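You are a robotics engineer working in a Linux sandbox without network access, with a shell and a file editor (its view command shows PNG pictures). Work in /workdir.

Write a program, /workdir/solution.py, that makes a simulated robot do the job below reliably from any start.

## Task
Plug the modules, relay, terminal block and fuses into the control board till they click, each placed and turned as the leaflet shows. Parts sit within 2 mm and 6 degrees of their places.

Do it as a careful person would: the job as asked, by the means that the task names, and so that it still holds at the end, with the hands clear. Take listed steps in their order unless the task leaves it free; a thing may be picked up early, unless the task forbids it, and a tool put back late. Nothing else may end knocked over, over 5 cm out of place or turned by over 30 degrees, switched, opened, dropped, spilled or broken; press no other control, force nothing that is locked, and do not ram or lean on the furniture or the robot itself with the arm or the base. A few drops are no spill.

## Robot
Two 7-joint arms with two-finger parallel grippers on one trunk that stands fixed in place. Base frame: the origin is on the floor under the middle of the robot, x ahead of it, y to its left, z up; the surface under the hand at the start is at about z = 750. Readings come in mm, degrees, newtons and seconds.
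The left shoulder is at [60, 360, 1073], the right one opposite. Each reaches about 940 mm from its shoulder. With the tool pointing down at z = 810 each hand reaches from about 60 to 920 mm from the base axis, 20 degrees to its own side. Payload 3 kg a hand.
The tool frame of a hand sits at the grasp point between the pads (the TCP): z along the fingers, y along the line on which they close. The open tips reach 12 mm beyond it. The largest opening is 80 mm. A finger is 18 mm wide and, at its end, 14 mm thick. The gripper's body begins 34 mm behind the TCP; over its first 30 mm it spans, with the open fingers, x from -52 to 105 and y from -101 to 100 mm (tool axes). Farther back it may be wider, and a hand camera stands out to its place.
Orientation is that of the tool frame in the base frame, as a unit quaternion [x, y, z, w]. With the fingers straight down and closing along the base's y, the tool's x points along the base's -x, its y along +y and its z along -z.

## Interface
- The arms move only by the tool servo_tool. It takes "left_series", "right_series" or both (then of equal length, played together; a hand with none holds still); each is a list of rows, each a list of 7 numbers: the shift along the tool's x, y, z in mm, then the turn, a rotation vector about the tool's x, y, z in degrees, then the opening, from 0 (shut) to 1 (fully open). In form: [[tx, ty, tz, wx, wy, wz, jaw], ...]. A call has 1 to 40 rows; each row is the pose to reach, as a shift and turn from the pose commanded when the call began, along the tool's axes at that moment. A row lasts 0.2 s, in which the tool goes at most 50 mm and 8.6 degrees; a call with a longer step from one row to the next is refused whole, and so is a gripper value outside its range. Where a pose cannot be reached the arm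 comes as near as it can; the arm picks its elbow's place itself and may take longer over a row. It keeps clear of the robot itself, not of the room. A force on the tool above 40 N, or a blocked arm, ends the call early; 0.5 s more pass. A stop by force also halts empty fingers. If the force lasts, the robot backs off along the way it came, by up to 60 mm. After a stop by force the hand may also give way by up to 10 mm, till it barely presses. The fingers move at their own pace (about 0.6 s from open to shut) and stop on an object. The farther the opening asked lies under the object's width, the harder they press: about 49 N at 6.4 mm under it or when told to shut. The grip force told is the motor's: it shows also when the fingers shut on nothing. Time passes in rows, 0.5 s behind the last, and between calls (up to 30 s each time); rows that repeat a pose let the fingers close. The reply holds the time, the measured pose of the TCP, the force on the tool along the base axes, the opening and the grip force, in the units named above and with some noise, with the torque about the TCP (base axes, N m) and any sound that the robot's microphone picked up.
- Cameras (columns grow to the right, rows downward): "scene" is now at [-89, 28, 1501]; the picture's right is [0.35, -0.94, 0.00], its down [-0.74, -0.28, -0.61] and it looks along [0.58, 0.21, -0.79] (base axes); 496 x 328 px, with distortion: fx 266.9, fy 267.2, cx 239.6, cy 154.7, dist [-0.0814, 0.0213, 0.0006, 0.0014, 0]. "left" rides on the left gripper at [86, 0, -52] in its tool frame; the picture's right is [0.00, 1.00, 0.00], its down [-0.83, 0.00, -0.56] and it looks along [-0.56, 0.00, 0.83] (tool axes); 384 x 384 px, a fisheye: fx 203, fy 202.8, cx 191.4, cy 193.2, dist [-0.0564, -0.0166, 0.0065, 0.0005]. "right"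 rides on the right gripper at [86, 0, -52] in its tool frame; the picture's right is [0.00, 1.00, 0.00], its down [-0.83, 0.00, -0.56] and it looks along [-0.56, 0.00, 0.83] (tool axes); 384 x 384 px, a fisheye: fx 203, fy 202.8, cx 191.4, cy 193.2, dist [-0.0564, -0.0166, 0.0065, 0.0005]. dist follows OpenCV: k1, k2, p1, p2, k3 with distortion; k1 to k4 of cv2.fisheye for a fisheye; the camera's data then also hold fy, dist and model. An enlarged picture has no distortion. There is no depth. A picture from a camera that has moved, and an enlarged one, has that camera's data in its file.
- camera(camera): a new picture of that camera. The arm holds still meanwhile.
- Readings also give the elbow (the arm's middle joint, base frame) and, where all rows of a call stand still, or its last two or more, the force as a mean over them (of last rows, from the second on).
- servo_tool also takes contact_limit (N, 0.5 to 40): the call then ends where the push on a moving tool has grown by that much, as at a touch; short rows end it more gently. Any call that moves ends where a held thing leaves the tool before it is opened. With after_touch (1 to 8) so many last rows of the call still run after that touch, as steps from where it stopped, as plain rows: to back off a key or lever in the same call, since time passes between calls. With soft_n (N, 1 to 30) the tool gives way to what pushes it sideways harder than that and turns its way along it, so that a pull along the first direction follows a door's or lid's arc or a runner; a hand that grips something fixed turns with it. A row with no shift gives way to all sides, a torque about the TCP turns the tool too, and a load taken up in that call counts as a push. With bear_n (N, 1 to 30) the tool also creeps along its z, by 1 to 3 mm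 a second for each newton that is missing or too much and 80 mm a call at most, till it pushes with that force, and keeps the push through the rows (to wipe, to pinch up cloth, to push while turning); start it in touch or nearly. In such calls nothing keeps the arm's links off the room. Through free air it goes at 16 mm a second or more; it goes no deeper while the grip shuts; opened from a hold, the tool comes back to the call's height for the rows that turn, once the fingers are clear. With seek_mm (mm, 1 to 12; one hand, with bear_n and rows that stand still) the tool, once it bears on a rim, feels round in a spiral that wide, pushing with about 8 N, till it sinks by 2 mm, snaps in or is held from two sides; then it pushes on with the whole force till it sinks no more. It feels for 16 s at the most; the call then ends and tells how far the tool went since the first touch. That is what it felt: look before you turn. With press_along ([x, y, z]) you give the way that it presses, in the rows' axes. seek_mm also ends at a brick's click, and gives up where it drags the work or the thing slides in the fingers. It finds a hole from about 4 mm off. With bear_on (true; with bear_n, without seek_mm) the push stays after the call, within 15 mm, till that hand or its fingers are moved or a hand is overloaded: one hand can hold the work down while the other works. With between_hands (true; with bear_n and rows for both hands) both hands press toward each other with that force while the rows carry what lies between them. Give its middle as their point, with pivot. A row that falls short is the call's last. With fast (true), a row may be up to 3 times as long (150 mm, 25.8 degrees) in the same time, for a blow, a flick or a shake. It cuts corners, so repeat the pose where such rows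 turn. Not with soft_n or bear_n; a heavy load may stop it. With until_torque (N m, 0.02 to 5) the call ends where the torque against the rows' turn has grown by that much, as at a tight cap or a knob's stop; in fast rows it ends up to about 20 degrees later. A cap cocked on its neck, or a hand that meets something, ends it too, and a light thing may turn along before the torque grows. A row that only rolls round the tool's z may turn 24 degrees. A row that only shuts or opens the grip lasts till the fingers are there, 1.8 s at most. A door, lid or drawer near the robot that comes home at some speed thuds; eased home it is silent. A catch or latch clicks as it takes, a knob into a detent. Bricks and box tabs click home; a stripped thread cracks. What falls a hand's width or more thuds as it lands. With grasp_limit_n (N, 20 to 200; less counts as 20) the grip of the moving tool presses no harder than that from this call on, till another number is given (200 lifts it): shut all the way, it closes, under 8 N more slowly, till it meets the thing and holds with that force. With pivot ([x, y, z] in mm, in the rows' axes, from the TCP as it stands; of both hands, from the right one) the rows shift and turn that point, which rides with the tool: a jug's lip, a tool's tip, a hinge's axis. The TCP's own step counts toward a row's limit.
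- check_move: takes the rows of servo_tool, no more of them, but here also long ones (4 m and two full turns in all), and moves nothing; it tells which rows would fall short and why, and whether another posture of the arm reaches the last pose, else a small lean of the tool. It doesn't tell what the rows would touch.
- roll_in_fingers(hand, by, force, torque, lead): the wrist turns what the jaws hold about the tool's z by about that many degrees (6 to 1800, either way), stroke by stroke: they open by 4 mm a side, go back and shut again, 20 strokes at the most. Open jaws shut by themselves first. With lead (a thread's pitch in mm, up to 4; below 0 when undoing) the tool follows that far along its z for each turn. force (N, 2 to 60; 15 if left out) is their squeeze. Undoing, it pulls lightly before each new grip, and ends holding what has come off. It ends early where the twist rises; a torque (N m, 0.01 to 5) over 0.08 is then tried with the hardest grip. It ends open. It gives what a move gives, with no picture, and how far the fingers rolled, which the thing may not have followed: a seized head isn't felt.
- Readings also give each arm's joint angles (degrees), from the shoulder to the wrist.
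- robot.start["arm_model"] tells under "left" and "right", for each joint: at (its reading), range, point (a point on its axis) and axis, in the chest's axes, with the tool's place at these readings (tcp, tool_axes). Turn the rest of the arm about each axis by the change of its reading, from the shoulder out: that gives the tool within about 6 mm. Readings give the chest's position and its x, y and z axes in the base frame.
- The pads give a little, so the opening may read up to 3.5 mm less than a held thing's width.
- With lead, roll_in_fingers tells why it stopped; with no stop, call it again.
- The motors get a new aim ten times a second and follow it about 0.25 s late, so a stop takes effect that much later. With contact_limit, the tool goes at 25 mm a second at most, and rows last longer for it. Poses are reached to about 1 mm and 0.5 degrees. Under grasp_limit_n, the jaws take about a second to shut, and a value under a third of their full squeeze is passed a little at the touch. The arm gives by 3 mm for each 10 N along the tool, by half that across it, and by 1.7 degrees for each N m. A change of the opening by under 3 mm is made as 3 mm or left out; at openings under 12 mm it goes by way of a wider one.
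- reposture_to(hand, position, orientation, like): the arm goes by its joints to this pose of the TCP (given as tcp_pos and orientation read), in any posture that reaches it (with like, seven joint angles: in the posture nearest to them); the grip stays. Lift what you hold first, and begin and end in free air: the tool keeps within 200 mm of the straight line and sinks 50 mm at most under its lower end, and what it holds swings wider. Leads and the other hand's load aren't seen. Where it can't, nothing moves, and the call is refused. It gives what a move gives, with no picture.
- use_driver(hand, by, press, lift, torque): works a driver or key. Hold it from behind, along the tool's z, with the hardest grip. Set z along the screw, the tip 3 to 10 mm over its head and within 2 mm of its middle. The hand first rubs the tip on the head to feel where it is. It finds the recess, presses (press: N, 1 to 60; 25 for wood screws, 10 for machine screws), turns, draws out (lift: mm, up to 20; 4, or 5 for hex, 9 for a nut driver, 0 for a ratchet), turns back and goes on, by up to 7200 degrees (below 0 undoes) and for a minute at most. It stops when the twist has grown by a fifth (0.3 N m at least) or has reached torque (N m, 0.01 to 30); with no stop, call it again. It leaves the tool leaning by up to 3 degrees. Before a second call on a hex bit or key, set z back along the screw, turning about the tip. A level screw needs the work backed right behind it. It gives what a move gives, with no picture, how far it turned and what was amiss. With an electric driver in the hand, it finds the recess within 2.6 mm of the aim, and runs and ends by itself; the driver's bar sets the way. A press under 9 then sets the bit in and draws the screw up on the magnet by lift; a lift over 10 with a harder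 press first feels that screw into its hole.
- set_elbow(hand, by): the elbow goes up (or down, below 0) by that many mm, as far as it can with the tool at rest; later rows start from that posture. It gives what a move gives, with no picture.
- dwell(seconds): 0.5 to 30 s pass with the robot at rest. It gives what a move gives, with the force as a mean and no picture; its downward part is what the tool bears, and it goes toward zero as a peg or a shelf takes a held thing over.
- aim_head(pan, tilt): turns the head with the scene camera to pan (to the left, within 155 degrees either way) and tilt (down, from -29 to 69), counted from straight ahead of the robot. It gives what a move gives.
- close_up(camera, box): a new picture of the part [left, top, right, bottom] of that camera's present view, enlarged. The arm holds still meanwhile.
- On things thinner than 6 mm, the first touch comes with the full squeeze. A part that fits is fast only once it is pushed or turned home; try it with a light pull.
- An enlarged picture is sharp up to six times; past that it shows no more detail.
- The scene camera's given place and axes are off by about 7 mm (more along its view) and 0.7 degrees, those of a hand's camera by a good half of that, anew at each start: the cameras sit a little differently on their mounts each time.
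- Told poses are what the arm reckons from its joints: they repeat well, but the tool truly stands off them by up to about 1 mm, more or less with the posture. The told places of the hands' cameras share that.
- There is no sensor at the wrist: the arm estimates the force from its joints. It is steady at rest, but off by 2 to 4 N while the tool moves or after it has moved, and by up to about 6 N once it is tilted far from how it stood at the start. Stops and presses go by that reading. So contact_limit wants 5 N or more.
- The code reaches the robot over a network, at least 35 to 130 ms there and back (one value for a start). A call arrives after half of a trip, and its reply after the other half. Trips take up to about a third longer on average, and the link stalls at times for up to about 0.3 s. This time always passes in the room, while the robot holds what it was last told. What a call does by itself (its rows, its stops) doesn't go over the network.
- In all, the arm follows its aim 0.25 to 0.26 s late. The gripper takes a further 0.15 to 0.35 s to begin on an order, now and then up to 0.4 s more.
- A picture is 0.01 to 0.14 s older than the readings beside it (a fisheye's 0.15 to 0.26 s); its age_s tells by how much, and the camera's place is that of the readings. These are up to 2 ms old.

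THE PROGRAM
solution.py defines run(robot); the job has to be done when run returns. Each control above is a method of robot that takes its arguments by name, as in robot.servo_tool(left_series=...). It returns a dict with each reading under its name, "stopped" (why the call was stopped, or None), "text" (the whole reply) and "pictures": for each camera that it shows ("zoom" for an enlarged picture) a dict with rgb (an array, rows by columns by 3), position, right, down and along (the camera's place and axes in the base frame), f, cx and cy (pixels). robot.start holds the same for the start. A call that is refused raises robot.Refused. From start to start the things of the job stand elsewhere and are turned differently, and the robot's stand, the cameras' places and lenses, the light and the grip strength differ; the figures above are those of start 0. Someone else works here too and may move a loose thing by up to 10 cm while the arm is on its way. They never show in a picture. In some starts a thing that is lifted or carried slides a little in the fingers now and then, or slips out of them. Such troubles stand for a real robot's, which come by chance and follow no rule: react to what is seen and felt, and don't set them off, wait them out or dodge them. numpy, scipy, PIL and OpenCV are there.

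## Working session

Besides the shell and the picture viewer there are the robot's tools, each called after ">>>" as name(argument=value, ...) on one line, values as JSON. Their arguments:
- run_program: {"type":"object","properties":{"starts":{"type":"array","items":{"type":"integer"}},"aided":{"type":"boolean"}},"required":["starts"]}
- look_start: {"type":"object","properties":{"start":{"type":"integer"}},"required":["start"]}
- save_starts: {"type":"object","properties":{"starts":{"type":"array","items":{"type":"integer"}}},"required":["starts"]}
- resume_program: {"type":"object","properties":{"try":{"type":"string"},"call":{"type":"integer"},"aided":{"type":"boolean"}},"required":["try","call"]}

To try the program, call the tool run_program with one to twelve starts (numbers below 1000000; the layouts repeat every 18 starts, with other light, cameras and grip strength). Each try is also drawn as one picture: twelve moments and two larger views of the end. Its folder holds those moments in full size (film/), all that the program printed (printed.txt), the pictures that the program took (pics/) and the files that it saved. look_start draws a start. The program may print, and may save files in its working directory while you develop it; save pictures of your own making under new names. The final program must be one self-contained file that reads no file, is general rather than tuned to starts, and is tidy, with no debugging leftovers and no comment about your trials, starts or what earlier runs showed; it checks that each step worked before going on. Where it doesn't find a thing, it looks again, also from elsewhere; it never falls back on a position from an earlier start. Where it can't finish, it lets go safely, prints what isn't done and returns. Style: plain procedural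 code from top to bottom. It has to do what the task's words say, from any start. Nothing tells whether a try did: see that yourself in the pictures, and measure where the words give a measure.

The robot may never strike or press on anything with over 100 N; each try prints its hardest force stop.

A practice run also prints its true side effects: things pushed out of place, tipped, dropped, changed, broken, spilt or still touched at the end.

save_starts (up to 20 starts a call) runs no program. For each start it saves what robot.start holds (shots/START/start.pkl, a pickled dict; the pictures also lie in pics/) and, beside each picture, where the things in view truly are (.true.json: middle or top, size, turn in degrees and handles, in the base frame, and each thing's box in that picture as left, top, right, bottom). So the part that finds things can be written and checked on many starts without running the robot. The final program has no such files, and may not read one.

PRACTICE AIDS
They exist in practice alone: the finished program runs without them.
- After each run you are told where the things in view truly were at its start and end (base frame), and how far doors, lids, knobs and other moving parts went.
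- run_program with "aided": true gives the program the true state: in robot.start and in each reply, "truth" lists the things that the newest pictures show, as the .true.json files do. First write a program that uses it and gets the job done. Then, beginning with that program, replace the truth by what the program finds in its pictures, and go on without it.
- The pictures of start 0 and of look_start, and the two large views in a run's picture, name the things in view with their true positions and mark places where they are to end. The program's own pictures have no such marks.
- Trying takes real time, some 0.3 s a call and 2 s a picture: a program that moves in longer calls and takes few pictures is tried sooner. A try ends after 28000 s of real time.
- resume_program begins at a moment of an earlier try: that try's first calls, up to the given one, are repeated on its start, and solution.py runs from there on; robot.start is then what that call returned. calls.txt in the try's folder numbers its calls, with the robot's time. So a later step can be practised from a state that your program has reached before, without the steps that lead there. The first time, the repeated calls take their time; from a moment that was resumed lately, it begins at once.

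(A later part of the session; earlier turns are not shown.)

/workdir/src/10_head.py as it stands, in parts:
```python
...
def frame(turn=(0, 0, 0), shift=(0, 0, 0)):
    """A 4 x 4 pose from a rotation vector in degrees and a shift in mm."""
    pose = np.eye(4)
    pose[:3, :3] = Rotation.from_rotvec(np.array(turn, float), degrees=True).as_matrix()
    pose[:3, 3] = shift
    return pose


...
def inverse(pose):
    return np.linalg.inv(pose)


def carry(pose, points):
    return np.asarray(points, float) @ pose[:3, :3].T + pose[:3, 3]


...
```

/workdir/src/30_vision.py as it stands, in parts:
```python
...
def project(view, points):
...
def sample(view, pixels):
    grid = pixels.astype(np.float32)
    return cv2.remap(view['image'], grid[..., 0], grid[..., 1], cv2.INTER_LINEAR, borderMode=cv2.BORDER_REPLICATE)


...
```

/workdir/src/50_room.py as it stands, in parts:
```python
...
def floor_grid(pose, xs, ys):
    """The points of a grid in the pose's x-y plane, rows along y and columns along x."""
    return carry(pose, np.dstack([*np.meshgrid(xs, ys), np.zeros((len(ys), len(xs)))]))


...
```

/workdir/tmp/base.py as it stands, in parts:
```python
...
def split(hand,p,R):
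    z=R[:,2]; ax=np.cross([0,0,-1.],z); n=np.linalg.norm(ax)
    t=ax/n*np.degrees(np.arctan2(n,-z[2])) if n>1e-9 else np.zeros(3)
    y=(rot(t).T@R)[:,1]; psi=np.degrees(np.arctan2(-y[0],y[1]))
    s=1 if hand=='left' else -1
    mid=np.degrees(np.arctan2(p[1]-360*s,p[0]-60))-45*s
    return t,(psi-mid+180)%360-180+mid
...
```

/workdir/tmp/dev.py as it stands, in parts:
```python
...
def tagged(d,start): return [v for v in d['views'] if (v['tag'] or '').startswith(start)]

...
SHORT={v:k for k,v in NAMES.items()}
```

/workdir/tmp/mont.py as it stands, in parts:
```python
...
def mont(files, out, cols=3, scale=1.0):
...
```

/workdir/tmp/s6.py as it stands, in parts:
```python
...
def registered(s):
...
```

```bash
cd /workdir && cat src/45_calib.py src/50_room.py src/55_survey.py
```

```text
FINGER_LINES = [((8.8, 9.41, -4.3), (8.8, 9.41, 7)), ((8.8, 14.27, -4.3), (8.8, 14.27, 7)),
                ((7.7, 8.12, -5.32), (-7.7, 8.12, -5.32)), ((-8.8, 8.66, -6.32), (-10.2, 14.6, -17.32)),
                ((8.8, 16.28, -6.32), (10.2, 23.0, -18.32)), ((8.8, 8.66, -6.32), (10.2, 14.6, -17.32)),
                ((7.8, 10.5, 10.93), (7.8, 12.5, 10.93)), ((7.8, 2, 10.93), (7.8, 9, 10.93)),
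                ((-8.8, 2, -5.32), (-8.8, 7.5, -5.32)), ((8.8, 1.5, -5.32), (8.8, 7.5, -5.32))]


def finger_model(opening):
    """The lines of both fingers that the hand's own camera sees, in the tool frame."""
    ends = np.concatenate([(np.array(FINGER_LINES) + [0, opening / 2, 0]) * [1, side, 1] for side in (-1, 1)])
    points = np.concatenate([np.linspace(a, b, 14) for a, b in ends])
    runs = np.repeat(unit(ends[:, 1] - ends[:, 0]), 14, axis=0)
    return dict(points=points, runs=runs, faces=np.tile([EX, -EX + 0.1 * EY + 0.1 * EZ], (len(points), 1, 1)),
                owner=np.zeros(len(points), int), low=np.zeros((1, 3)), high=np.zeros((1, 3)),
                stuff=np.array([BACKGROUND]))


def contrast_at(model, pose, view, shifts, blur):
    """For each shift of the pose, the mean contrast across the model's edges."""
    edges = seen_edges(model, pose, view)
    grey = cv2.GaussianBlur(np.log(view['image'].sum(2) + 30), (0, 0), blur)
    slopes = dict(view, image=np.dstack([cv2.Sobel(grey, -1, 1, 0), cv2.Sobel(grey, -1, 0, 1)]) * blur)
    pixels = project(view, carry(pose, model['points'][edges['pick']]) + shifts[:, None])
    across = np.abs((sample(slopes, pixels) * edges['normal']).sum(-1))
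    return (np.sqrt(across) * inside(view, pixels)).mean(1)


def fit_fingers(views, opening):
    """Where the views show the fingers to be, and the share of their edges that agree."""
    model, pose = finger_model(opening), views[0]['tool']
    ahead = unit(pose[:3, 3] - views[0]['pose'][:3, 3])
    axes = np.array([pose[:3, 1], np.cross(ahead, pose[:3, 1]), ahead])
    for spans, blur in (((8, 12, 14), 4.0), ((1.5, 1.5, 3), 1.5)):
        shifts = np.array(list(itertools.product(*(np.linspace(-span, span, 25) for span in spans)))) @ axes
        score = sum(contrast_at(model, pose, view, shifts, blur) for view in views)
        pose = nudged(pose, np.r_[shifts[score.argmax()], 0, 0, 0])
    doubt = np.diag([5.0] * 3 + [0.5] * 3) ** 2
    return align(model, pose, views, (0.8, 0.6, 0.5, 0.3, 0.25), sharp=True, doubt=doubt)[:2]


def calibrate(hand):
    """Finds how the camera truly sits on the hand from its own fingers; tells whether that worked."""
    views = [dict(look(hand, carry(tool(hand), (0, side * (gap(hand) / 2 + 10), -4)), 26), screens=[]) for side in (-1, 1)]
    seen, agreed = fit_fingers(views, gap(hand))
    if agreed > 0.6:
        hands[hand]['fix'] = inverse(hands[hand]['mount']) @ inverse(seen) @ views[0]['pose']
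    return agreed > 0.6
def mat_gain(colours):
    """The gains that give the mat, which most of these colours show, its proper colour."""
    proper, gain = np.array(COLOURS['mat'][:3]), np.ones(3)
    for tolerance in (0.08, 0.05, 0.03):
        balanced = colours * gain + 1
        like = np.linalg.norm(balanced / balanced.sum(1, keepdims=True) - proper / proper.sum(), axis=1) < tolerance
        if like.sum() > 50:
            gain = proper / np.median(colours[like], axis=0)
    return gain.astype(np.float32)


def floor_grid(pose, xs, ys):
    """The points of a grid in the pose's x-y plane, rows along y and columns along x."""
    return carry(pose, np.dstack([*np.meshgrid(xs, ys), np.zeros((len(ys), len(xs)))]))


def flat_search(model, view, height, middle, span, mesh, headings):
    """The level pose at that height, within span of the middle, where the view best shows the model on the mat."""
    ticks, size = np.arange(-span, span + 1, mesh), int(model['radius'] / mesh) + 4
    places = floor_grid(frame(shift=(*middle[:2], height)), ticks, ticks)
    pixels = project(view, places)
    costs = misfit(sample(view, pixels)[:, :, None], np.arange(len(STUFF))).astype(np.float32)
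    costs[~inside(view, pixels)] = 1.5
    own = floor_grid(np.eye(4), *[np.arange(-size, size + 1) * mesh] * 2)
    best = (np.inf, None)
    for heading in headings:
        local = carry(frame((0, 0, -heading)), own)
        over = ((local[:, :, None, :2] > model['low'][:, :2]) & (local[:, :, None, :2] < model['high'][:, :2])).all(-1)
        drawn = np.where(over.any(-1), model['stuff'][np.where(over, model['high'][:, 2], -99).argmax(-1)], BACKGROUND)
        near = (np.abs(local - model['middle'])[..., :2] < model['high'][:, :2].max(0) + 16).all(-1)
        masks = {k: ((drawn == k) & near).astype(np.float32) for k in set(drawn.flat)}
        cost = sum(cv2.matchTemplate(costs[..., k].copy(), mask / np.sqrt(mask.sum()), cv2.TM_CCORR)
                   for k, mask in masks.items()) / sum(np.sqrt(mask.sum()) for mask in masks.values())
        row, column = np.unravel_index(cost.argmin(), cost.shape)
        if cost.min() < best[0]:
            best = (cost.min(), frame((0, 0, heading), places[row + size, column + size]))
    return best[1], best[0]


def mat_border(view, middle, heading, along, reach):
    """The straight border of the mat that lies that way from the middle: a pose on it with its y axis outward."""
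    steps, best = np.arange(*reach, 2.0), (-1, None)
    for angle in range(heading - 26, heading + 27, 1):
        pose = middle @ frame((0, 0, angle))
        on_mat = mat_likeness(view, floor_grid(pose, np.arange(*along, 4.0), steps)).mean(1)
        drop = np.convolve(on_mat, [-1] * 4 + [1] * 4, 'valid') / 4
        if drop.max() > best[0]:
            best = (drop.max(), pose @ frame(shift=(0, steps[drop.argmax() + 4] - 1, 0)))
    return best[1], best[0]


def mat_likeness(view, places):
    colours = sample(view, project(view, places))
    return np.clip((colours[..., 2] - colours[..., 0]) / (colours.sum(-1) + 20) / 0.12, 0, 1)


def balance(view, middle):
    """White-balances the view on the mat round that point and gives the gains used."""
    ticks = np.arange(-200, 200, 4.0)
    gain = mat_gain(sample(view, project(view, floor_grid(frame(shift=middle), ticks, ticks))).reshape(-1, 3))
    view['image'] *= gain
    return gain


def measure_site(view, board):
    """Notes the board and the mat's borders: back (the leaflet's foot), left, front and right."""
    mat = frame((0, 0, turn_of(board)[2]), board[:3, 3] - BOARD_HEIGHT * EZ)
    sides = ((0, (-200, 200), (66, 220)), (90, (-170, 60), (150, 350)), (180, (-200, 200), (100, 300)),
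             (270, (-60, 170), (150, 350)))
    site.update(board=board, mat=mat, borders=[mat_border(view, mat, *side)[0] for side in sides])


def find_board():
    view = view_of('left', hands['left']['lens'])
    hands['left']['gain'] = balance(view, (550, 340, 752))
    board, cost = flat_search(BOARD, view, 770, (600, 340), 400, 4, range(0, 360, 5))
    measure_site(view, board)
def spots_in(view):
    """The places on the table where the view shows a part's colour, each with its strength and stuff."""
    places = floor_grid(site['mat'] @ frame(shift=(0, 0, 8)), np.arange(-280, 340, 2.0), np.arange(-220, 200, 2.0))
    patch = patch_of(view, places, 2.0)
    back, _, front, _ = (carry(inverse(border), places)[..., 1] for border in site['borders'])
    usable = (patch['screened'].reshape(back.shape) > 1000) & (back < -4) & (front < 16)
    spots = []
    for stuff in {model['stuff'][0] for model in MODELS.values()}:
        strength = cv2.GaussianBlur(np.maximum(patch['gain'][:, stuff].reshape(back.shape), 0) * usable, (0, 0), 2)
        peaks = (strength > 0.15) & (strength == cv2.dilate(strength, np.ones((11, 11))))
        spots += [(power, place, stuff) for power, place in zip(strength[peaks], places[peaks])]
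    return sorted(spots, key=lambda spot: -spot[0])
```

```bash
cd /workdir && cat tmp/build.sh tmp/t_log.py tmp/t_data.py; echo ------; cat tmp/dev.py; echo -----; cat tmp/s6.py; echo ----; cat tmp/r1.py
```

```text
#!/bin/bash
# usage: build.sh [extra files appended]
cd /workdir
python3 - "$@" <<'P'
import glob,sys
parts=[open(f).read().strip('\n') for f in sorted(glob.glob('src/[0-9]*.py'))+sys.argv[1:]]
open('solution.py','w').write('\n\n\n'.join(parts)+'\n')
P
python3 -m py_compile solution.py && wc -l solution.py
import pickle, time
LOG, TXT = [], []
_view_of, _act = view_of, act
def view_of(hand, picture):
    v = _view_of(hand, picture)
    if picture is not hands[hand]['lens'] or not LOG:
        LOG.append(dict({k: v[k] for k in ('f', 'centre', 'tool', 'screens', 'dist') if k in v}, hand=hand, tag=live.get('tag'), raw=picture['rgb'], gain=hands[hand]['gain'],
                        mount=hands[hand]['mount'], fix=hands[hand]['fix'], gap=gap(hand), clock=live['now']['clock']))
    return v
def act(control, **kw):
    r = _act(control, **kw); TXT.append((live.get('tag'), control, {k: v for k, v in kw.items() if 'series' not in k}, r['text'])); return r
def save(**extra):
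    keep = {k: ([{a: b for a, b in p.items() if a != 'model'} for p in v] if k in ('loose', 'plugged') else v) for k, v in site.items()}
    pickle.dump(dict(log=LOG, txt=TXT, site=keep, **extra), open('log.pkl', 'wb'))
np.set_printoptions(precision=2, suppress=True, linewidth=170)
def station(x,y,z,heading=0,lean=0):
    p=carry(site['mat'],(x,y,z)); p[0]=max(p[0],400); return downward(heading,p,(0,lean,0))
def run(robot):
    set_up(robot); live['tag']='first'; find_board(); truth={}
    def note(r):
        for t in r.get('truth',[]): truth[(t['name'],tuple(np.round(np.array(t['centre'])/8)))]=t
    note(robot.start)
    out=[park('right')]
    live['tag']='finger'
    out+=[go_to('left',station(0,-60,150,0,25)),calibrate('left')]
    for n,p in enumerate((station(-70,-45,180),station(120,-45,180))):
        out.append(go_to('left',p))
        live['tag']='whole%d'%n
        r=robot.camera(camera='left'); view_of('left',r['pictures']['left']); note(r)
        live['tag']='board%d'%n; look('left',site['board'][:3,3],110)
        live['tag']='tile%d'%n
        for x in((-150,-10),(40,190))[n]: look('left',carry(site['mat'],(x,-120,0)),100)
        look('left',carry(site['mat'],((-150,190)[n],20,0)),110)
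        for t in list(truth.values()):
            if max(t['size'])<110 and t['centre'][2]<800:
                live['tag']='part%d %s'%(n,t['name']); look('left',np.array(t['centre']),30 if max(t['size'])<50 else 75)
    live['tag']='leaflet'
    out.append(go_to('left',station(0,-20,320,0,-15))); look('left',carry(site['borders'][0],(15,65,130)),215)
    out.append(park('left'))
    live['tag']='finger'
    out.append(go_to('right',station(190,-100,130,0,25)) or go_to('right',station(190,-70,130,180,-25)))
    v=glance('right'); hands['right']['gain']=balance(v,carry(site['mat'],(60,-60,0))); out.append(calibrate('right'))
    out.append(park('right'))
    print(''.join('y' if o else 'N' for o in out),round(live['now']['clock']))
    save(truth=list(truth.values()))
------
import glob,pickle,sys,os
os.environ['OMP_NUM_THREADS']='1';os.environ['OPENBLAS_NUM_THREADS']='1'
sys.path.insert(0,'/workdir/tmp')
for _f in sorted(glob.glob('/workdir/src/[0-9]*.py')): exec(compile(open(_f).read(),_f,'exec'))
from mont import mont
np.set_printoptions(precision=2,suppress=True,linewidth=170)
def oldview(l,he=np.zeros(6),wb=(1,1,1)):
    p=l['pic']; cam=np.eye(4); cam[:3,:3]=Rotation.from_matrix(np.c_[p['right'],p['down'],p['along']]).as_matrix(); cam[:3,3]=p['position']
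    tool=np.eye(4); tool[:3,:3]=l['pose'][1]; tool[:3,3]=l['pose'][0]
    v=dict(image=p['rgb'].astype(np.float32)*np.array(wb,np.float32),f=p['f'],centre=np.array([p['cx'],p['cy']]),screens=[(tool,*hand_boxes(l.get('gap',80),3))],told=cam,tool=tool,backdrop=[])
    return placed(v,cam@frame(he[3:],he[:3]))
def draw(model,pose,view,s=2,gam=0.8,im=None):
    if im is None: im=cv2.resize((255*np.clip(view['image'][...,::-1]/255.,0,1)**gam).astype(np.uint8),None,fx=s,fy=s,interpolation=cv2.INTER_CUBIC)
    if model is None: return im
    e=seen_edges(model,pose,view)
    for (u,v),q in zip(e['pixels'],e['outline']): cv2.circle(im,(int(((u+.5)*s-.5)*16),int(((v+.5)*s-.5)*16)),12,(0,255,255) if q else (255,255,0),-1,cv2.LINE_AA,4)
    return im
def fit_dims(blocks,p,free,items,spacing,reaches,sharp=True,prior=1.0,verbose=True):
    """items: list of [pose, [views]]; each item's pose is free"""
    p=dict(p); p0=dict(p)
    for reach in reaches:
        m=make_model(blocks(p),spacing); D=[]
        for k in free:
            d=None
            for e in (1e-4,-1e-4):
                m2=make_model(blocks(dict(p,**{k:p[k]+e})),spacing)
                if m2['points'].shape==m['points'].shape: d=(m2['points']-m['points'])/e; break
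            D.append(d if d is not None else np.zeros_like(m['points']))
        D=np.array(D); A=[];b=[];W=[]
        for n,(pose,views) in enumerate(items):
            for v in views:
                e,off,w,r=edge_offsets(m,pose,v,reach,sharp)
                J=np.zeros((len(off),len(free)+6*len(items))); J[:,len(free)+6*n:len(free)+6*n+6]=e['slope']
                J[:,:len(free)]=np.einsum('knj,nj->nk',D[:,e['pick']]@pose[:3,:3].T,e['slope'][:,:3])
                A.append(J/r);b.append(off/r);W.append(w)
        A=np.concatenate(A);b=np.concatenate(b);W=np.concatenate(W); x=np.zeros(A.shape[1])
        lam=np.r_[np.full(len(free),1/prior**2),np.full(6*len(items),1/25)]
        x0=np.r_[[p0[k]-p[k] for k in free],np.zeros(6*len(items))]
        for width in(1,.6,.4,.3,.25):
            t=W/(1+((b-A@x)/width)**2)**2
            x=np.linalg.solve(A.T*t@A+np.diag(lam),A.T@(t*b)+lam*x0)
        for k,d in zip(free,x): p[k]+=d
        for n,it in enumerate(items): it[0]=nudged(it[0],x[len(free)+6*n:len(free)+6*n+6])
        if verbose: print(reach,'agree %.2f'%((W>.2)&(abs(b-A@x)<.5)).mean(),end='; ')
    print({k:round(float(v),2) for k,v in p.items()})
    return p

def load(folder):
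    d=pickle.load(open(folder+'/log.pkl','rb')); d['views']=[]
    fix={l['hand']:l['fix'] for l in d['log']}; gain={l['hand']:l['gain'] for l in d['log']}
    for l in d['log']:
        v=dict(l,image=l['raw'].astype(np.float32)*gain[l['hand']],backdrop=[])
        d['views'].append(placed(v,l['tool']@l['mount']@fix[l['hand']]))
    return d
def tagged(d,start): return [v for v in d['views'] if (v['tag'] or '').startswith(start)]

def data(s): return load('/workdir/runs/%s_start%d'%('014' if s<9 else '015',s))
NAMES={'processor':'processor module','purple driver':'purple driver module','green driver':'green driver module','relay':'orange relay','terminal block':'terminal block','red fuse':'red blade fuse','blue fuse':'blue blade fuse'}
SHORT={v:k for k,v in NAMES.items()}
-----
exec(open('/workdir/tmp/dev.py').read())
from multiprocessing import Pool
B,HP=pickle.load(open('/workdir/tmp/boards.pkl','rb'))
def registered(s):
    d=data(s); ref=frame((0,0,-90),np.r_[np.round((B[s][:2,3]-[497,330])/50)*50+[497,330],769])
    for n in '01':
        b=align(BOARD,B[s],tagged(d,'board'+n),(2,1.5,1,.7,.5),True)[0]; c=ref@inverse(b)
        for k,v in enumerate(d['views']):
            if (v['tag'] or ' ').split()[0][-1]==n:
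                d['views'][k]=dict(placed(v,c@v['pose']),screens=[(c@p,a,b_) for p,a,b_ in v['screens']],backdrop=[(BOARD,ref)])
    d['board']=ref
    return d
def pairs(d):
    out=[]
    for t in d['truth']:
        if t['name'] not in SHORT or any(np.linalg.norm(np.array(t['centre'])-o['centre'])<5 for o,_ in out): continue
        c=np.array(t['centre']); V=[]
        for n in '01':
            W=[v for v in tagged(d,'part%s %s'%(n,t['name'])) if inside(v,project(v,c),25) and screen_distance(v,unit(c-v["pose"][:3,3])[None])[0]>1e3]
            if W: V.append(min(W,key=lambda v:np.linalg.norm(project(v,c)-192)))
        if V: out.append((t,V))
    return out
def wrong(t,pose):
    name=SHORT[t['name']]
    e=np.linalg.norm(carry(pose,MODELS[name]['middle'])-t['centre']); tilt=np.degrees(np.arccos(pose[2,2])); yaw=(np.degrees(np.arctan2(pose[1,0],pose[0,0]))-t['yaw']+180)%360-180
    if 'fuse' in name: yaw=(yaw+90)%180-90
    if 'driver' in name and abs(yaw)<30: yaw=0
    return e,tilt-t['tilt'],yaw
def support(M,pose,views):
    w=[]
    for v in views:
        e,off,wt,r=edge_offsets(M,pose,v,.5,True); w.append(wt/np.where(e['outline'],1,.3))
    return np.concatenate(w).mean() if sum(map(len,w)) else 0
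def job(s):
    global UNEVEN
    d=registered(s); res=[]
    for t,V in pairs(d):
        M=MODELS[SHORT[t['name']]]; point=np.array(t['centre'],float)+[2,-2,0]
        patches=[patch_of(v,*grid_round(v,point,M['radius']+10,120)) for v in V]
        P=[settled(M,p,V) for p in rough_poses(M,point,V)]; UNEVEN=2
        best=max(P,key=lambda p:evidence(M,p,patches)); P+=[settled(M,q,V) for q in twins(M,best)[:2]]
        P+=[twins(M,p)[2] for p in P]; C=[]
        for p in P:
            UNEVEN=0; a,m=evidence(M,p,patches); UNEVEN=1; b,_=evidence(M,p,patches)
            C.append((p,a,a-b,a/(m+1e-12),support(M,p,V)))
        res.append((t,C))
    return res
if __name__=='__main__':
    with Pool(2) as p: R=p.map(job,range(18))
    pickle.dump(R,open('/workdir/tmp/cands.pkl','wb'))
----
exec(open('/workdir/tmp/dev.py').read())
import time,json
class R: pass
ims=[]
for s in range(18):
    r=R(); r.start=pickle.load(open(f'/workdir/shots/{s}/start.pkl','rb')); set_up(r)
    t=time.time()
    v=view_of('left',r.start['pictures']['left'])
    col=sample(v,project(v,floor_grid(frame(shift=(550,340,752)),np.arange(-200,200,4.),np.arange(-200,200,4.)))).reshape(-1,3)
    g=mat_gain(col); v['image']*=g
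    board,cost=flat_search(BOARD,v,770,(600,340),400,4,range(0,360,5))
    mid=board@frame(shift=(0,0,-17))
    out=[]
    B=[mat_border(v,mid,*a) for a in((0,(-200,200),(66,220)),(90,(-170,60),(150,350)),(180,(-200,200),(100,300)),(270,(-60,170),(150,350)))]
    print(s,g,board[:3,3],turn_of(board)[2].round(),round(cost,2),'|',*['%.0f,%.0f,%.2f |'%((inverse(b)@mid)[1,3],turn_of(inverse(mid)@b)[2],c) for b,c in B],round(time.time()-t,1))
    xs=np.arange(-330,330,2.);ys=np.arange(260,-240,-2.)
    im=np.clip(sample(v,project(v,floor_grid(mid,xs,ys)))[...,::-1]*1.2,0,255).astype(np.uint8).copy()
    for b,c in B:
        p=carry(inverse(mid)@b,[(-200,0,0),(200,0,0)]); q=[(int((a[0]+330)/2),int((260-a[1])/2)) for a in p]; cv2.line(im,q[0],q[1],(0,0,255))
    cv2.putText(im,str(s),(5,20),0,.6,(0,255,255)); ims.append(im)
mont(ims,'/workdir/tmp/a.png',5)
```

```bash
cd /workdir && cat tmp/t_hand.py; echo ------; cat tmp/t_proc.py; echo -----; cat tmp/t_common.py; echo ----; cat tmp/r3.py; echo ---; cat tmp/s8.py
```

```text
G={'purple driver':dict(edge=5.5,tip=7.5,mid=(0,2.2),close=0,lean=10),'green driver':dict(edge=5.5,tip=7.5,mid=(0,2.2),close=0,lean=10),'relay':dict(edge=6,tip=8,mid=(0,0),close=1,lean=10),
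   'terminal block':dict(edge=4.5,tip=6.5,mid=(0,0),close=1,lean=10),'red fuse':dict(edge=5,tip=6.5,mid=(0,0),close=1,lean=0),'blue fuse':dict(edge=5,tip=6.5,mid=(0,0),close=1,lean=0)}
def axes(x,z,p):
    T=frame(shift=p); T[:3,:3]=np.c_[x,np.cross(z,x),z]; return T
def one(robot,board,name,P,place,mode):
    M=MODELS[name]; g=G[name]; c=board[:3,3]
    pose=locate('left',name,P)
    glide('left',downward(0,(max(c[0]-100,380),c[1]+90,980)))
    k=np.abs(pose[2,:2]).argmax(); up=np.eye(3)[k]*np.sign(pose[2,k]); half=M['high'][:,k].max()
    def side(pose):
        grip=axes(-EZ,-up,up*(12-half+(0.3 if half<4 else 2.5))+EZ*(g['edge']-9))
        grip=grip@frame(shift=(-9,0,8))@frame((0,-g['lean'],0))@frame(shift=(9,0,-8))
        low=min(carry(pose@grip,[(x,y,12) for x in(-7.5,7.5) for y in(-20,20)])[:,2])
        return nudged(pose@grip,[0,0,max(0,c[2]-18+.6-low),0,0,0])
    T=side(pose); print('lean',lean_and_heading('right',T),T[:3,3])
    hands['right']['jaw']=34
    glide('right',nudged(T,[0,0,110,0,0,0])); glide('right',nudged(T,[0,0,25,0,0,0]))
    live['tag']='pre '+name
    v=look('right',carry(pose,M['middle']),20); new,a=refit(M,pose,[v],1.5,1); print('pre',apart(new,pose),a); pose=new
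    T=side(pose)
    glide('right',T,contact_limit=7); print('down',apart(tool('right'),T),force('right'),live['now']['stopped'])
    set_jaw('right',0); print('gap',gap('right'),force('right'))
    held=inverse(tool('right'))@pose
    glide('right',nudged(tool('right'),[0,0,80,0,0,0]))
    H=downward(90,(max(c[0]-130,330),c[1]-100,c[2]+65),(45,0,0))
    print('H',glide('right',H))
    live['tag']='given '+name
    v=look('right',carry(tool('right')@held,M['middle']),18); new,a=refit(M,v['tool']@held,[v],1,3); new=inverse(v['tool'])@new; print('held',apart(new,held),a); held=new
    pose=tool('right')@held
    grips=[downward(h,(*g['mid'],g['tip']+12)) for h in((90,-90) if g['close']==0 else (0,180))]
    grip=min(grips,key=lambda q:(pose@q)[0,0]); width=(M['high'][:,g['close']][M['high'][:,2]>g['tip']].max())*2
    hands['left']['jaw']=width+12
    back=frame(shift=(0,0,-22))
    print('L',glide('left',pose@grip@frame(shift=(0,0,-90))),glide('left',pose@grip@back),live['now']['left_joint angles'],live['now']['left_elbow'])
    live['tag']='take '+name
    v=look('left',carry(pose,M['middle']),22); new,a=refit(M,pose,[v],1.5,1); print('take',apart(new,pose),a); pose=new
    glide('left',pose@grip,contact_limit=7); print('in',apart(tool('left'),pose@grip),force('left'),force('right'),live['now']['stopped'])
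    v=look('left',carry(pose,M['middle']),22); new,a=refit(M,pose,[v],1,1); print('take2',apart(new,pose),a); pose=new
    look('right',carry(pose,M['middle']),50)
    set_jaw('left',0); print('gap',gap('left'),force('left'),force('right'))
    held=inverse(tool('left'))@pose
    set_jaw('right',34); glide('right',tool('right')@frame(shift=(0,0,-70))); glide('right',downward(60,(380,c[1]-380,980)))
    seat=board@frame(shift=(*place,SOCKET_TOP))
    glide('left',nudged(seat,[-60,0,80,0,0,0])@inverse(held))
    live['tag']='held '+name
    v=look('left',carry(tool('left')@held,M['middle']),18); new,a=refit(M,v['tool']@held,[v],1,2); new=inverse(v['tool'])@new; print('held',apart(new,held),a); held=new
    glide('left',nudged(seat,[0,0,40,0,0,0])@inverse(held))
    glide('left',nudged(seat,[0,0,16,0,0,0])@inverse(held))
    live['tag']='over '+name
    v=look('left',seat[:3,3]+[0,0,8],36); new,a=refit(M,v['tool']@held,[v],1,2); new=inverse(v['tool'])@new; print('held',apart(new,held),a); held=new
    v['screens'].append((v['tool']@held,M['low'],M['high']))
    new,a=refit(BOARD,board,[v],1,.3,(1.5,1)); print('board',apart(new,board),a)
    seat=new@frame(shift=(*place,SOCKET_TOP))
    glide('left',nudged(seat,[0,0,9,0,0,0])@inverse(held)); print(apart(tool('left')@held,seat))
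    look('left',seat[:3,3]+[0,0,8],22)
    live['tag']='push '+name
    t=live['now']['clock']
    act('servo_tool',left_series=[[0,0,0,0,0,0,0]]*10,bear_n=28,**mode); print(apart(tool('left')@held,seat),force('left'),round(live['now']['clock']-t,1),heard())
    look('left',seat[:3,3]+[0,0,8],22)
    set_jaw('left',width+8); print(apart(tool('left')@held,seat),force('left'))
    glide('left',nudged(tool('left'),[0,0,30,0,0,0]))
    live['tag']='end '+name
    v=look('left',seat[:3,3]+[0,0,4],36); new,a=refit(M,seat,[v],2,3); print('end',apart(new,seat),a)
    hands['left']['jaw']=80
    glide('left',nudged(tool('left'),[-60,0,60,0,0,0]))
def run(robot):
    board=start_up(robot); c=board[:3,3]
    glide('left',downward(0,(max(c[0]-100,380),c[1]+90,980)))
    glide('right',downward(0,(max(c[0]-100,380),c[1]-180,880),(0,25,0)))
    live['tag']='finger'; v=look('right',c+(-100,-100,0),120); hands['right']['gain']=mat_gain(v['image'].reshape(-1,3))
    print('cal',calibrate('right'),apart(hands['right']['fix'],np.eye(4)))
    glide('right',downward(60,(380,c[1]-380,980)))
    try:
        for name,place,mode in JOBS:
            P=min((t['centre'] for t in robot.start['truth'] if t['name']==NAMES[name]),key=lambda p:p[1])
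            print('=====',name); one(robot,board,name,P,place,mode)
    finally: save(txt=TXT)
JOBS=[('purple driver',(-57,30),dict(seek_mm=2)),('relay',(58,-6),dict(soft_n=3)),('red fuse',(19,-6),{})]
------
def run(robot):
    board=start_up(robot)
    name='processor'; M=MODELS[name]
    P=[t['centre'] for t in robot.start['truth'] if t['name']==NAMES[name]][0]
    pose=locate('left',name,P)
    grip=downward(0,(0,0,12.7))
    if (pose@grip)[1,0]<0: grip=downward(180,(0,0,12.7))
    print(robot.check_move(left_series=rows_for('left',[pose@grip, frame(shift=(700,0,0))@pose@grip]))['text'])
    hands['left']['jaw']=30
    glide('left',nudged(pose@grip,[0,0,25,0,0,0]))
    live['tag']='pre'
    v=look('left',carry(pose,M['middle']),30); new,a=refit(M,pose,[v],1,1); print('pre',apart(new,pose),a); pose=new
    glide('left',pose@grip,contact_limit=8); print(heard())
    set_jaw('left',0); print(heard())
    held=inverse(tool('left'))@pose
    glide('left',nudged(tool('left'),[0,0,60,0,0,0])); print(heard())
    live['tag']='held'
    v=look('left',carry(tool('left')@held,M['middle']),28); new,a=refit(M,v['tool']@held,[v],1,2); new=inverse(v['tool'])@new; print('held',apart(new,held),a); held=new
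    seat=board@frame(shift=(-46,-21,SOCKET_TOP))
    glide('left',nudged(seat,[0,0,40,0,0,0])@inverse(held))
    glide('left',nudged(seat,[0,0,16,0,0,0])@inverse(held))
    live['tag']='over'
    v=look('left',seat[:3,3]+[0,0,8],42); new,a=refit(M,v['tool']@held,[v],1,2); new=inverse(v['tool'])@new; print('held',apart(new,held),a); held=new
    v['screens'].append((v['tool']@held,M['low'],M['high']))
    new,a=refit(BOARD,board,[v],1,.3,(1.5,1)); print('board',apart(new,board),a); board=new
    seat=board@frame(shift=(-46,-21,SOCKET_TOP))
    glide('left',nudged(seat,[0,0,8,0,0,0])@inverse(held)); print(apart(tool('left')@held,seat))
    look('left',seat[:3,3]+[0,0,4],30)
    live['tag']='push'
    for z in range(22):
        act('servo_tool',left_series=[[0,0,1,0,0,0,0]]*3); print(apart(tool('left')@held,seat),force('left'),live['now']['stopped'],set(live['now'])-set(robot.start)-{'left_mean force'})
        if live['now']['stopped']: print(heard()); break
    look('left',seat[:3,3]+[0,0,4],30)
    act('servo_tool',left_series=[[0,0,-0.3*force('left')[2],0,0,0,0]]*3); print(heard())
    set_jaw('left',28); print(heard())
    glide('left',nudged(tool('left'),[0,0,40,0,0,0]))
    v=look('left',seat[:3,3]+[0,0,4],42); new,a=refit(M,seat,[v],2,3); print('end',apart(new,seat),a)
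    save(txt=TXT)
-----
NAMES={'processor':'processor module','purple driver':'purple driver module','green driver':'green driver module','relay':'orange relay','terminal block':'terminal block','red fuse':'red blade fuse','blue fuse':'blue blade fuse'}
TXT=[]
_act=act
def act(control, **kw):
    r=_act(control,**kw); TXT.append((live.get('tag'),control,{k:v for k,v in kw.items() if 'series' not in k},r['text'])); return r
def refit(model,pose,views,mm,deg,reaches=(3,2.5,2,1.5,1.2,1)):
    doubt=np.diag([mm]*3+[deg]*3)**2
    p=align(model,pose,views,reaches,doubt=doubt)[0]
    return align(model,p,views,(.8,.6,.4,.3),True,doubt=doubt,prior=pose)[:2]
def start_up(robot):
    set_up(robot)
    v = look('left', (550, 340, 752), 400)
    hands['left']['gain'] = mat_gain(v['image'].reshape(-1, 3)); v['image'] *= hands['left']['gain']
    board, cost = flat_search(BOARD, v, 770, (600, 340), 400, 4, range(0, 360, 5))
    c = board[:3, 3]
    glide('right', downward(0, (380, c[1] - 480, 1030)))
    glide('left', downward(0, (max(c[0] - 60, 420), c[1], 900), (0, 25, 0)))
    live['tag']='finger'
    print('cal', calibrate('left'), apart(hands['left']['fix'], np.eye(4)))
    glide('left', downward(0, (c[0]+20, c[1], 900)))
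    live['tag']='board'
    v=look('left',c,110)
    board=align(BOARD,board,[v],(8,6,5,4,3,2,1.5),doubt=np.diag([10,10,5,.5,.5,5])**2)[0]; board,a,_=align(BOARD,board,[v],(1.5,1,.7),True)
    print('board',board[:3,3],turn_of(board),a)
    return board
def locate(hand,name,P):
    V=[]
    live['tag']='locate '+name
    for dy in(-35,35):
        glide(hand,downward(0,(max(P[0]+30,360),P[1]+dy,860))); V.append(look(hand,P,30))
    pose,ev,a=best_pose(MODELS[name],np.array(P,float),V); print(name,pose[:3,3],pose[2,:3],round(ev),round(a,2))
    return pose
def force(hand): return np.array(live['now'][hand+'_wrist_force'])
def heard(): return ' | '.join(l for l in live['now']['text'].split('\n') if not any(k in l for k in('tcp_pos','orientation','joint','elbow','chest','head pan','right_','ft_torque')))
----
exec(open('/workdir/tmp/dev.py').read())
import time
class R:
    class Refused(Exception): pass
    def reposture_to(s,hand,position,orientation,like):
        n=dict(live['now']); n[hand+'_tcp_pos']=position; n[hand+'_orientation']=orientation; n[hand+'_joint angles']=like; n['stopped']=None; s.n+=1; return n
for s in range(18):
    r=R(); r.n=0; r.start=pickle.load(open(f'/workdir/shots/{s}/start.pkl','rb')); set_up(r); find_board()
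    t=time.time(); m=site['mat']; out=[]
    out.append(round(clearance(limb('left',joints('left')),standing())))
    out.append(park('right'))
    def st(x,y,z,lean=0):
        p=carry(m,(x,y,z)); p[0]=max(p[0],400); return downward(0,p,(0,lean,0))
    for p in(st(0,-60,150,25),st(-70,-45,180),st(120,-45,180)): out.append(go_to('left',p))
    out.append(park('left')); q=joints('left')
    out.append(go_to('right',st(190,-100,130,25)))
    L=limb('left',q); worst=[]
    for x in range(-100,251,50):
        for y in(-170,-100,0):
            for hd in(0,90,180):
                a=posture_for('right',downward(hd,carry(m,(x,y,80))),0)
                if a is not None: worst.append(clearance(widened(limb('right',a),100),L)+100)
    out.append(park('right'))
    print(s,out,r.n,q.round(),round(min(worst)) if worst else None,len(worst),round(time.time()-t,1))
---
exec(open('/workdir/tmp/s6.py').read().split("if __name__")[0])
names=list(STUFF)
for s in range(18):
    d=registered(s); V=tagged(d,'whole'); measure_site(V[1],d['board'])
    b1=site['borders']; measure_site(V[0],d['board'])
    S=[spots_in(v) for v in V]; T=[t for t,_ in pairs(d)]; out=[]
    for t in T:
        st=MODELS[SHORT[t['name']]]['stuff'][0]
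        out.append(SHORT[t['name']][:2]+'%d/%d'%tuple(10*max([p for p,pl,k in sp if k==st and np.linalg.norm((pl-t['centre'])[:2])<18],default=0) for sp in S))
    F=[(round(p,2),names[k],carry(inverse(site['mat']),pl)[:2].round().tolist()) for sp in S for p,pl,k in sp if min(np.linalg.norm((pl-t['centre'])[:2])-max(t['size'])/2 for t in T)>10]
    print(s,*out,len(F),*['%.2f%s%d,%d'%(p,n,*xy) for p,n,xy in sorted(F,reverse=True)[:3]],'|',*['%.0f/%.0f'%(-(inverse(a)@site['mat'])[1,3],-(inverse(b)@site['mat'])[1,3]) for a,b in zip(site['borders'],b1)])
```

View /workdir/start0/pics/000_scene.png

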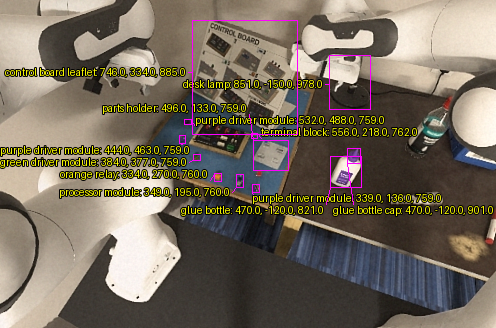

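```bash
cd /workdir && cat > tmp/q1.py <<'E'
exec(open('/workdir/tmp/s6.py').read().split("if __name__")[0])
ims=[]
for s in range(18):
    d=registered(s); b=d['board']; out=[]
    seen=[]
    for t in d['truth']:
        c=np.array(t['centre'])
        if any(np.linalg.norm(c-o)<5 for o in seen): continue
        seen.append(c)
        if t['name'] in SHORT or 'holder' in t['name']:
            p=carry(inverse(b),c); out.append('%s(%d,%d,%d t%d)'%(SHORT.get(t['name'],'HOLD')[:3],p[0],p[1],p[2]+17,t['tilt']))
    print(s,b[:2,3],*out)
    V=tagged(d,'whole')
    xs=np.arange(-290,340,1.6);ys=np.arange(200,-230,-1.6)
    mid=b@frame(shift=(0,0,-12))
    g=floor_grid(mid,xs,ys)
    a=[np.clip(sample(v,project(v,g))[...,::-1]*1.2,0,255).astype(np.uint8) for v in V]
    im=np.where((xs<30)[None,:,None],a[0],a[1]).copy(); cv2.putText(im,str(s),(5,20),0,.6,(0,255,255)); ims.append(im)
mont(ims,'/workdir/tmp/a.png',4)
E
python3 tmp/q1.py
```

```text
0 [497. 330.] pur(-158,35,7 t100) pur(-133,-52,7 t100) pur(193,-158,7 t100) gre(-47,-113,7 t100) pro(134,-148,8 t0) red(182,-96,2 t87) blu(168,44,7 t87) rel(59,-163,8 t90) ter(112,58,10 t95) HOL(197,-1,7 t0)
1 [697. 280.] pur(-115,-96,7 t100) pur(-214,-178,7 t100) pur(242,-170,7 t100) gre(208,78,7 t100) pro(119,-162,8 t0) red(-115,-150,2 t87) blu(104,13,8 t53) rel(200,-119,8 t90) ter(8,-109,6 t90) HOL(190,-10,7 t0)
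2 [697. 280.] pur(-125,-126,7 t100) pur(30,-94,7 t100) pur(-73,-78,7 t100) gre(104,-110,7 t100) pro(178,-87,8 t0) red(-57,-131,2 t87) blu(81,-65,10 t108) rel(21,-155,8 t90) ter(229,35,11 t90) HOL(194,52,7 t0)
3 [597. 430.] pur(-49,-168,7 t100) pur(122,-173,7 t100) pur(27,78,7 t100) gre(110,75,7 t100) pro(217,-150,8 t0) red(170,-116,2 t87) blu(181,86,2 t87) rel(196,-80,8 t90) ter(45,-129,6 t90) HOL(190,-10,7 t0)
4 [547. 330.] pur(139,-140,7 t100) pur(-119,42,7 t100) pur(238,-162,7 t100) gre(233,-102,7 t100) pro(-50,-90,8 t0) red(80,-161,2 t87) blu(24,-144,2 t87) rel(183,-99,8 t90) ter(188,76,6 t90) HOL(190,-10,7 t0)
5 [647. 280.] pur(-123,7,7 t100) pur(144,-114,7 t100) pur(19,-138,7 t100) gre(-158,-83,7 t100) pro(204,-113,8 t0) red(-107,-92,2 t87) blu(103,-3,7 t121) rel(214,95,8 t90) ter(162,69,6 t90) HOL(189,-10,7 t0)
6 [547. 330.] pur(-171,2,7 t100) pur(187,-145,7 t100) pur(-20,-77,7 t100) gre(263,-148,7 t100) pro(101,-101,8 t0) red(172,36,7 t87) blu(-170,-90,2 t87) rel(112,48,8 t90) ter(12,-157,6 t90) HOL(200,-7,7 t0)
7 [597. 280.] pur(-140,-136,7 t100) pur(-170,60,7 t100) pur(-115,23,7 t100) gre(107,-102,7 t100) pro(43,-92,8 t0) red(51,90,2 t87) blu(169,-82,2 t87) rel(-28,-177,8 t90) ter(203,84,6 t90) HOL(190,-10,7 t0)
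8 [497. 330.] pur(30,-82,7 t100) pur(57,-160,7 t100) pur(-132,-45,7 t100) gre(133,-146,7 t100) pro(224,-151,8 t0) red(247,-100,2 t87) blu(119,-43,2 t87) rel(-30,-105,8 t90) ter(181,-15,11 t90) HOL(194,-5,7 t0)
9 [547. 330.] pur(126,-96,7 t100) pur(-70,-101,7 t100) pur(61,78,7 t100) gre(50,-94,7 t100) pro(-128,-77,8 t0) red(139,-156,2 t87) blu(-180,-86,2 t87) rel(225,81,8 t90) ter(127,29,6 t90) HOL(190,-10,7 t0)
10 [647. 380.] pur(-117,-84,7 t100) pur(-2,-78,7 t100) pur(139,-145,7 t100) gre(171,92,7 t100) pro(214,-150,8 t0) red(74,96,2 t87) blu(239,-99,2 t87) rel(119,-94,8 t90) ter(186,-42,11 t90) HOL(189,-10,7 t0)
11 [597. 280.] pur(-218,7,7 t100) pur(-59,-164,7 t100) pur(-91,-75,7 t100) gre(184,-164,7 t100) pro(-21,-117,8 t0) red(246,-122,2 t87) blu(98,44,11 t87) rel(116,-134,8 t90) ter(38,-143,6 t90) HOL(190,-10,7 t0)
12 [497. 330.] pur(-164,-9,7 t100) pur(242,-96,7 t100) pur(-183,-64,7 t100) gre(194,-160,7 t100) pro(115,-111,8 t0) red(263,-45,2 t87) blu(-41,-91,2 t87) rel(165,71,8 t90) ter(64,-93,6 t90) HOL(190,-10,7 t0)
13 [497. 380.] pur(-20,-142,7 t100) pur(-73,-79,7 t100) pur(171,-157,7 t100) gre(181,-109,7 t100) pro(88,-115,8 t0) red(35,-129,2 t87) blu(-151,-169,2 t87) rel(222,-117,8 t90) ter(113,-5,6 t90) HOL(190,-10,7 t0)
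14 [647. 330.] pur(-187,31,7 t100) pur(80,-86,7 t100) pur(-185,-116,7 t100) gre(-48,-77,7 t100) pro(219,-125,8 t0) red(262,-162,2 t87) rel(192,80,8 t90) ter(47,-138,6 t90) HOL(189,-10,7 t0) blu(124,85,2 t87)
15 [447. 430.] pur(57,-75,7 t100) pur(154,-115,7 t100) pur(-118,0,7 t100) gre(-36,-83,7 t100) pro(225,-126,8 t0) red(271,46,1 t87) blu(273,15,1 t78) rel(106,-161,8 t90) ter(57,-138,6 t90) HOL(189,-10,7 t0)
16 [497. 330.] pur(113,-58,7 t100) pur(32,-153,7 t100) pur(160,82,7 t100) gre(168,-143,7 t100) pro(3,-95,8 t0) red(-60,-89,2 t87) blu(243,-155,2 t87) rel(74,-133,8 t90) ter(27,99,6 t90) HOL(190,-10,7 t0)
17 [547. 380.] pur(-171,-76,7 t100) pur(-191,-120,7 t100) pur(116,-114,7 t100) gre(-50,-76,7 t100) pro(100,-172,8 t0) red(179,-137,2 t87) blu(131,80,2 t87) rel(50,-130,8 t90) ter(-103,-121,6 t90) HOL(190,-10,7 t0)
```

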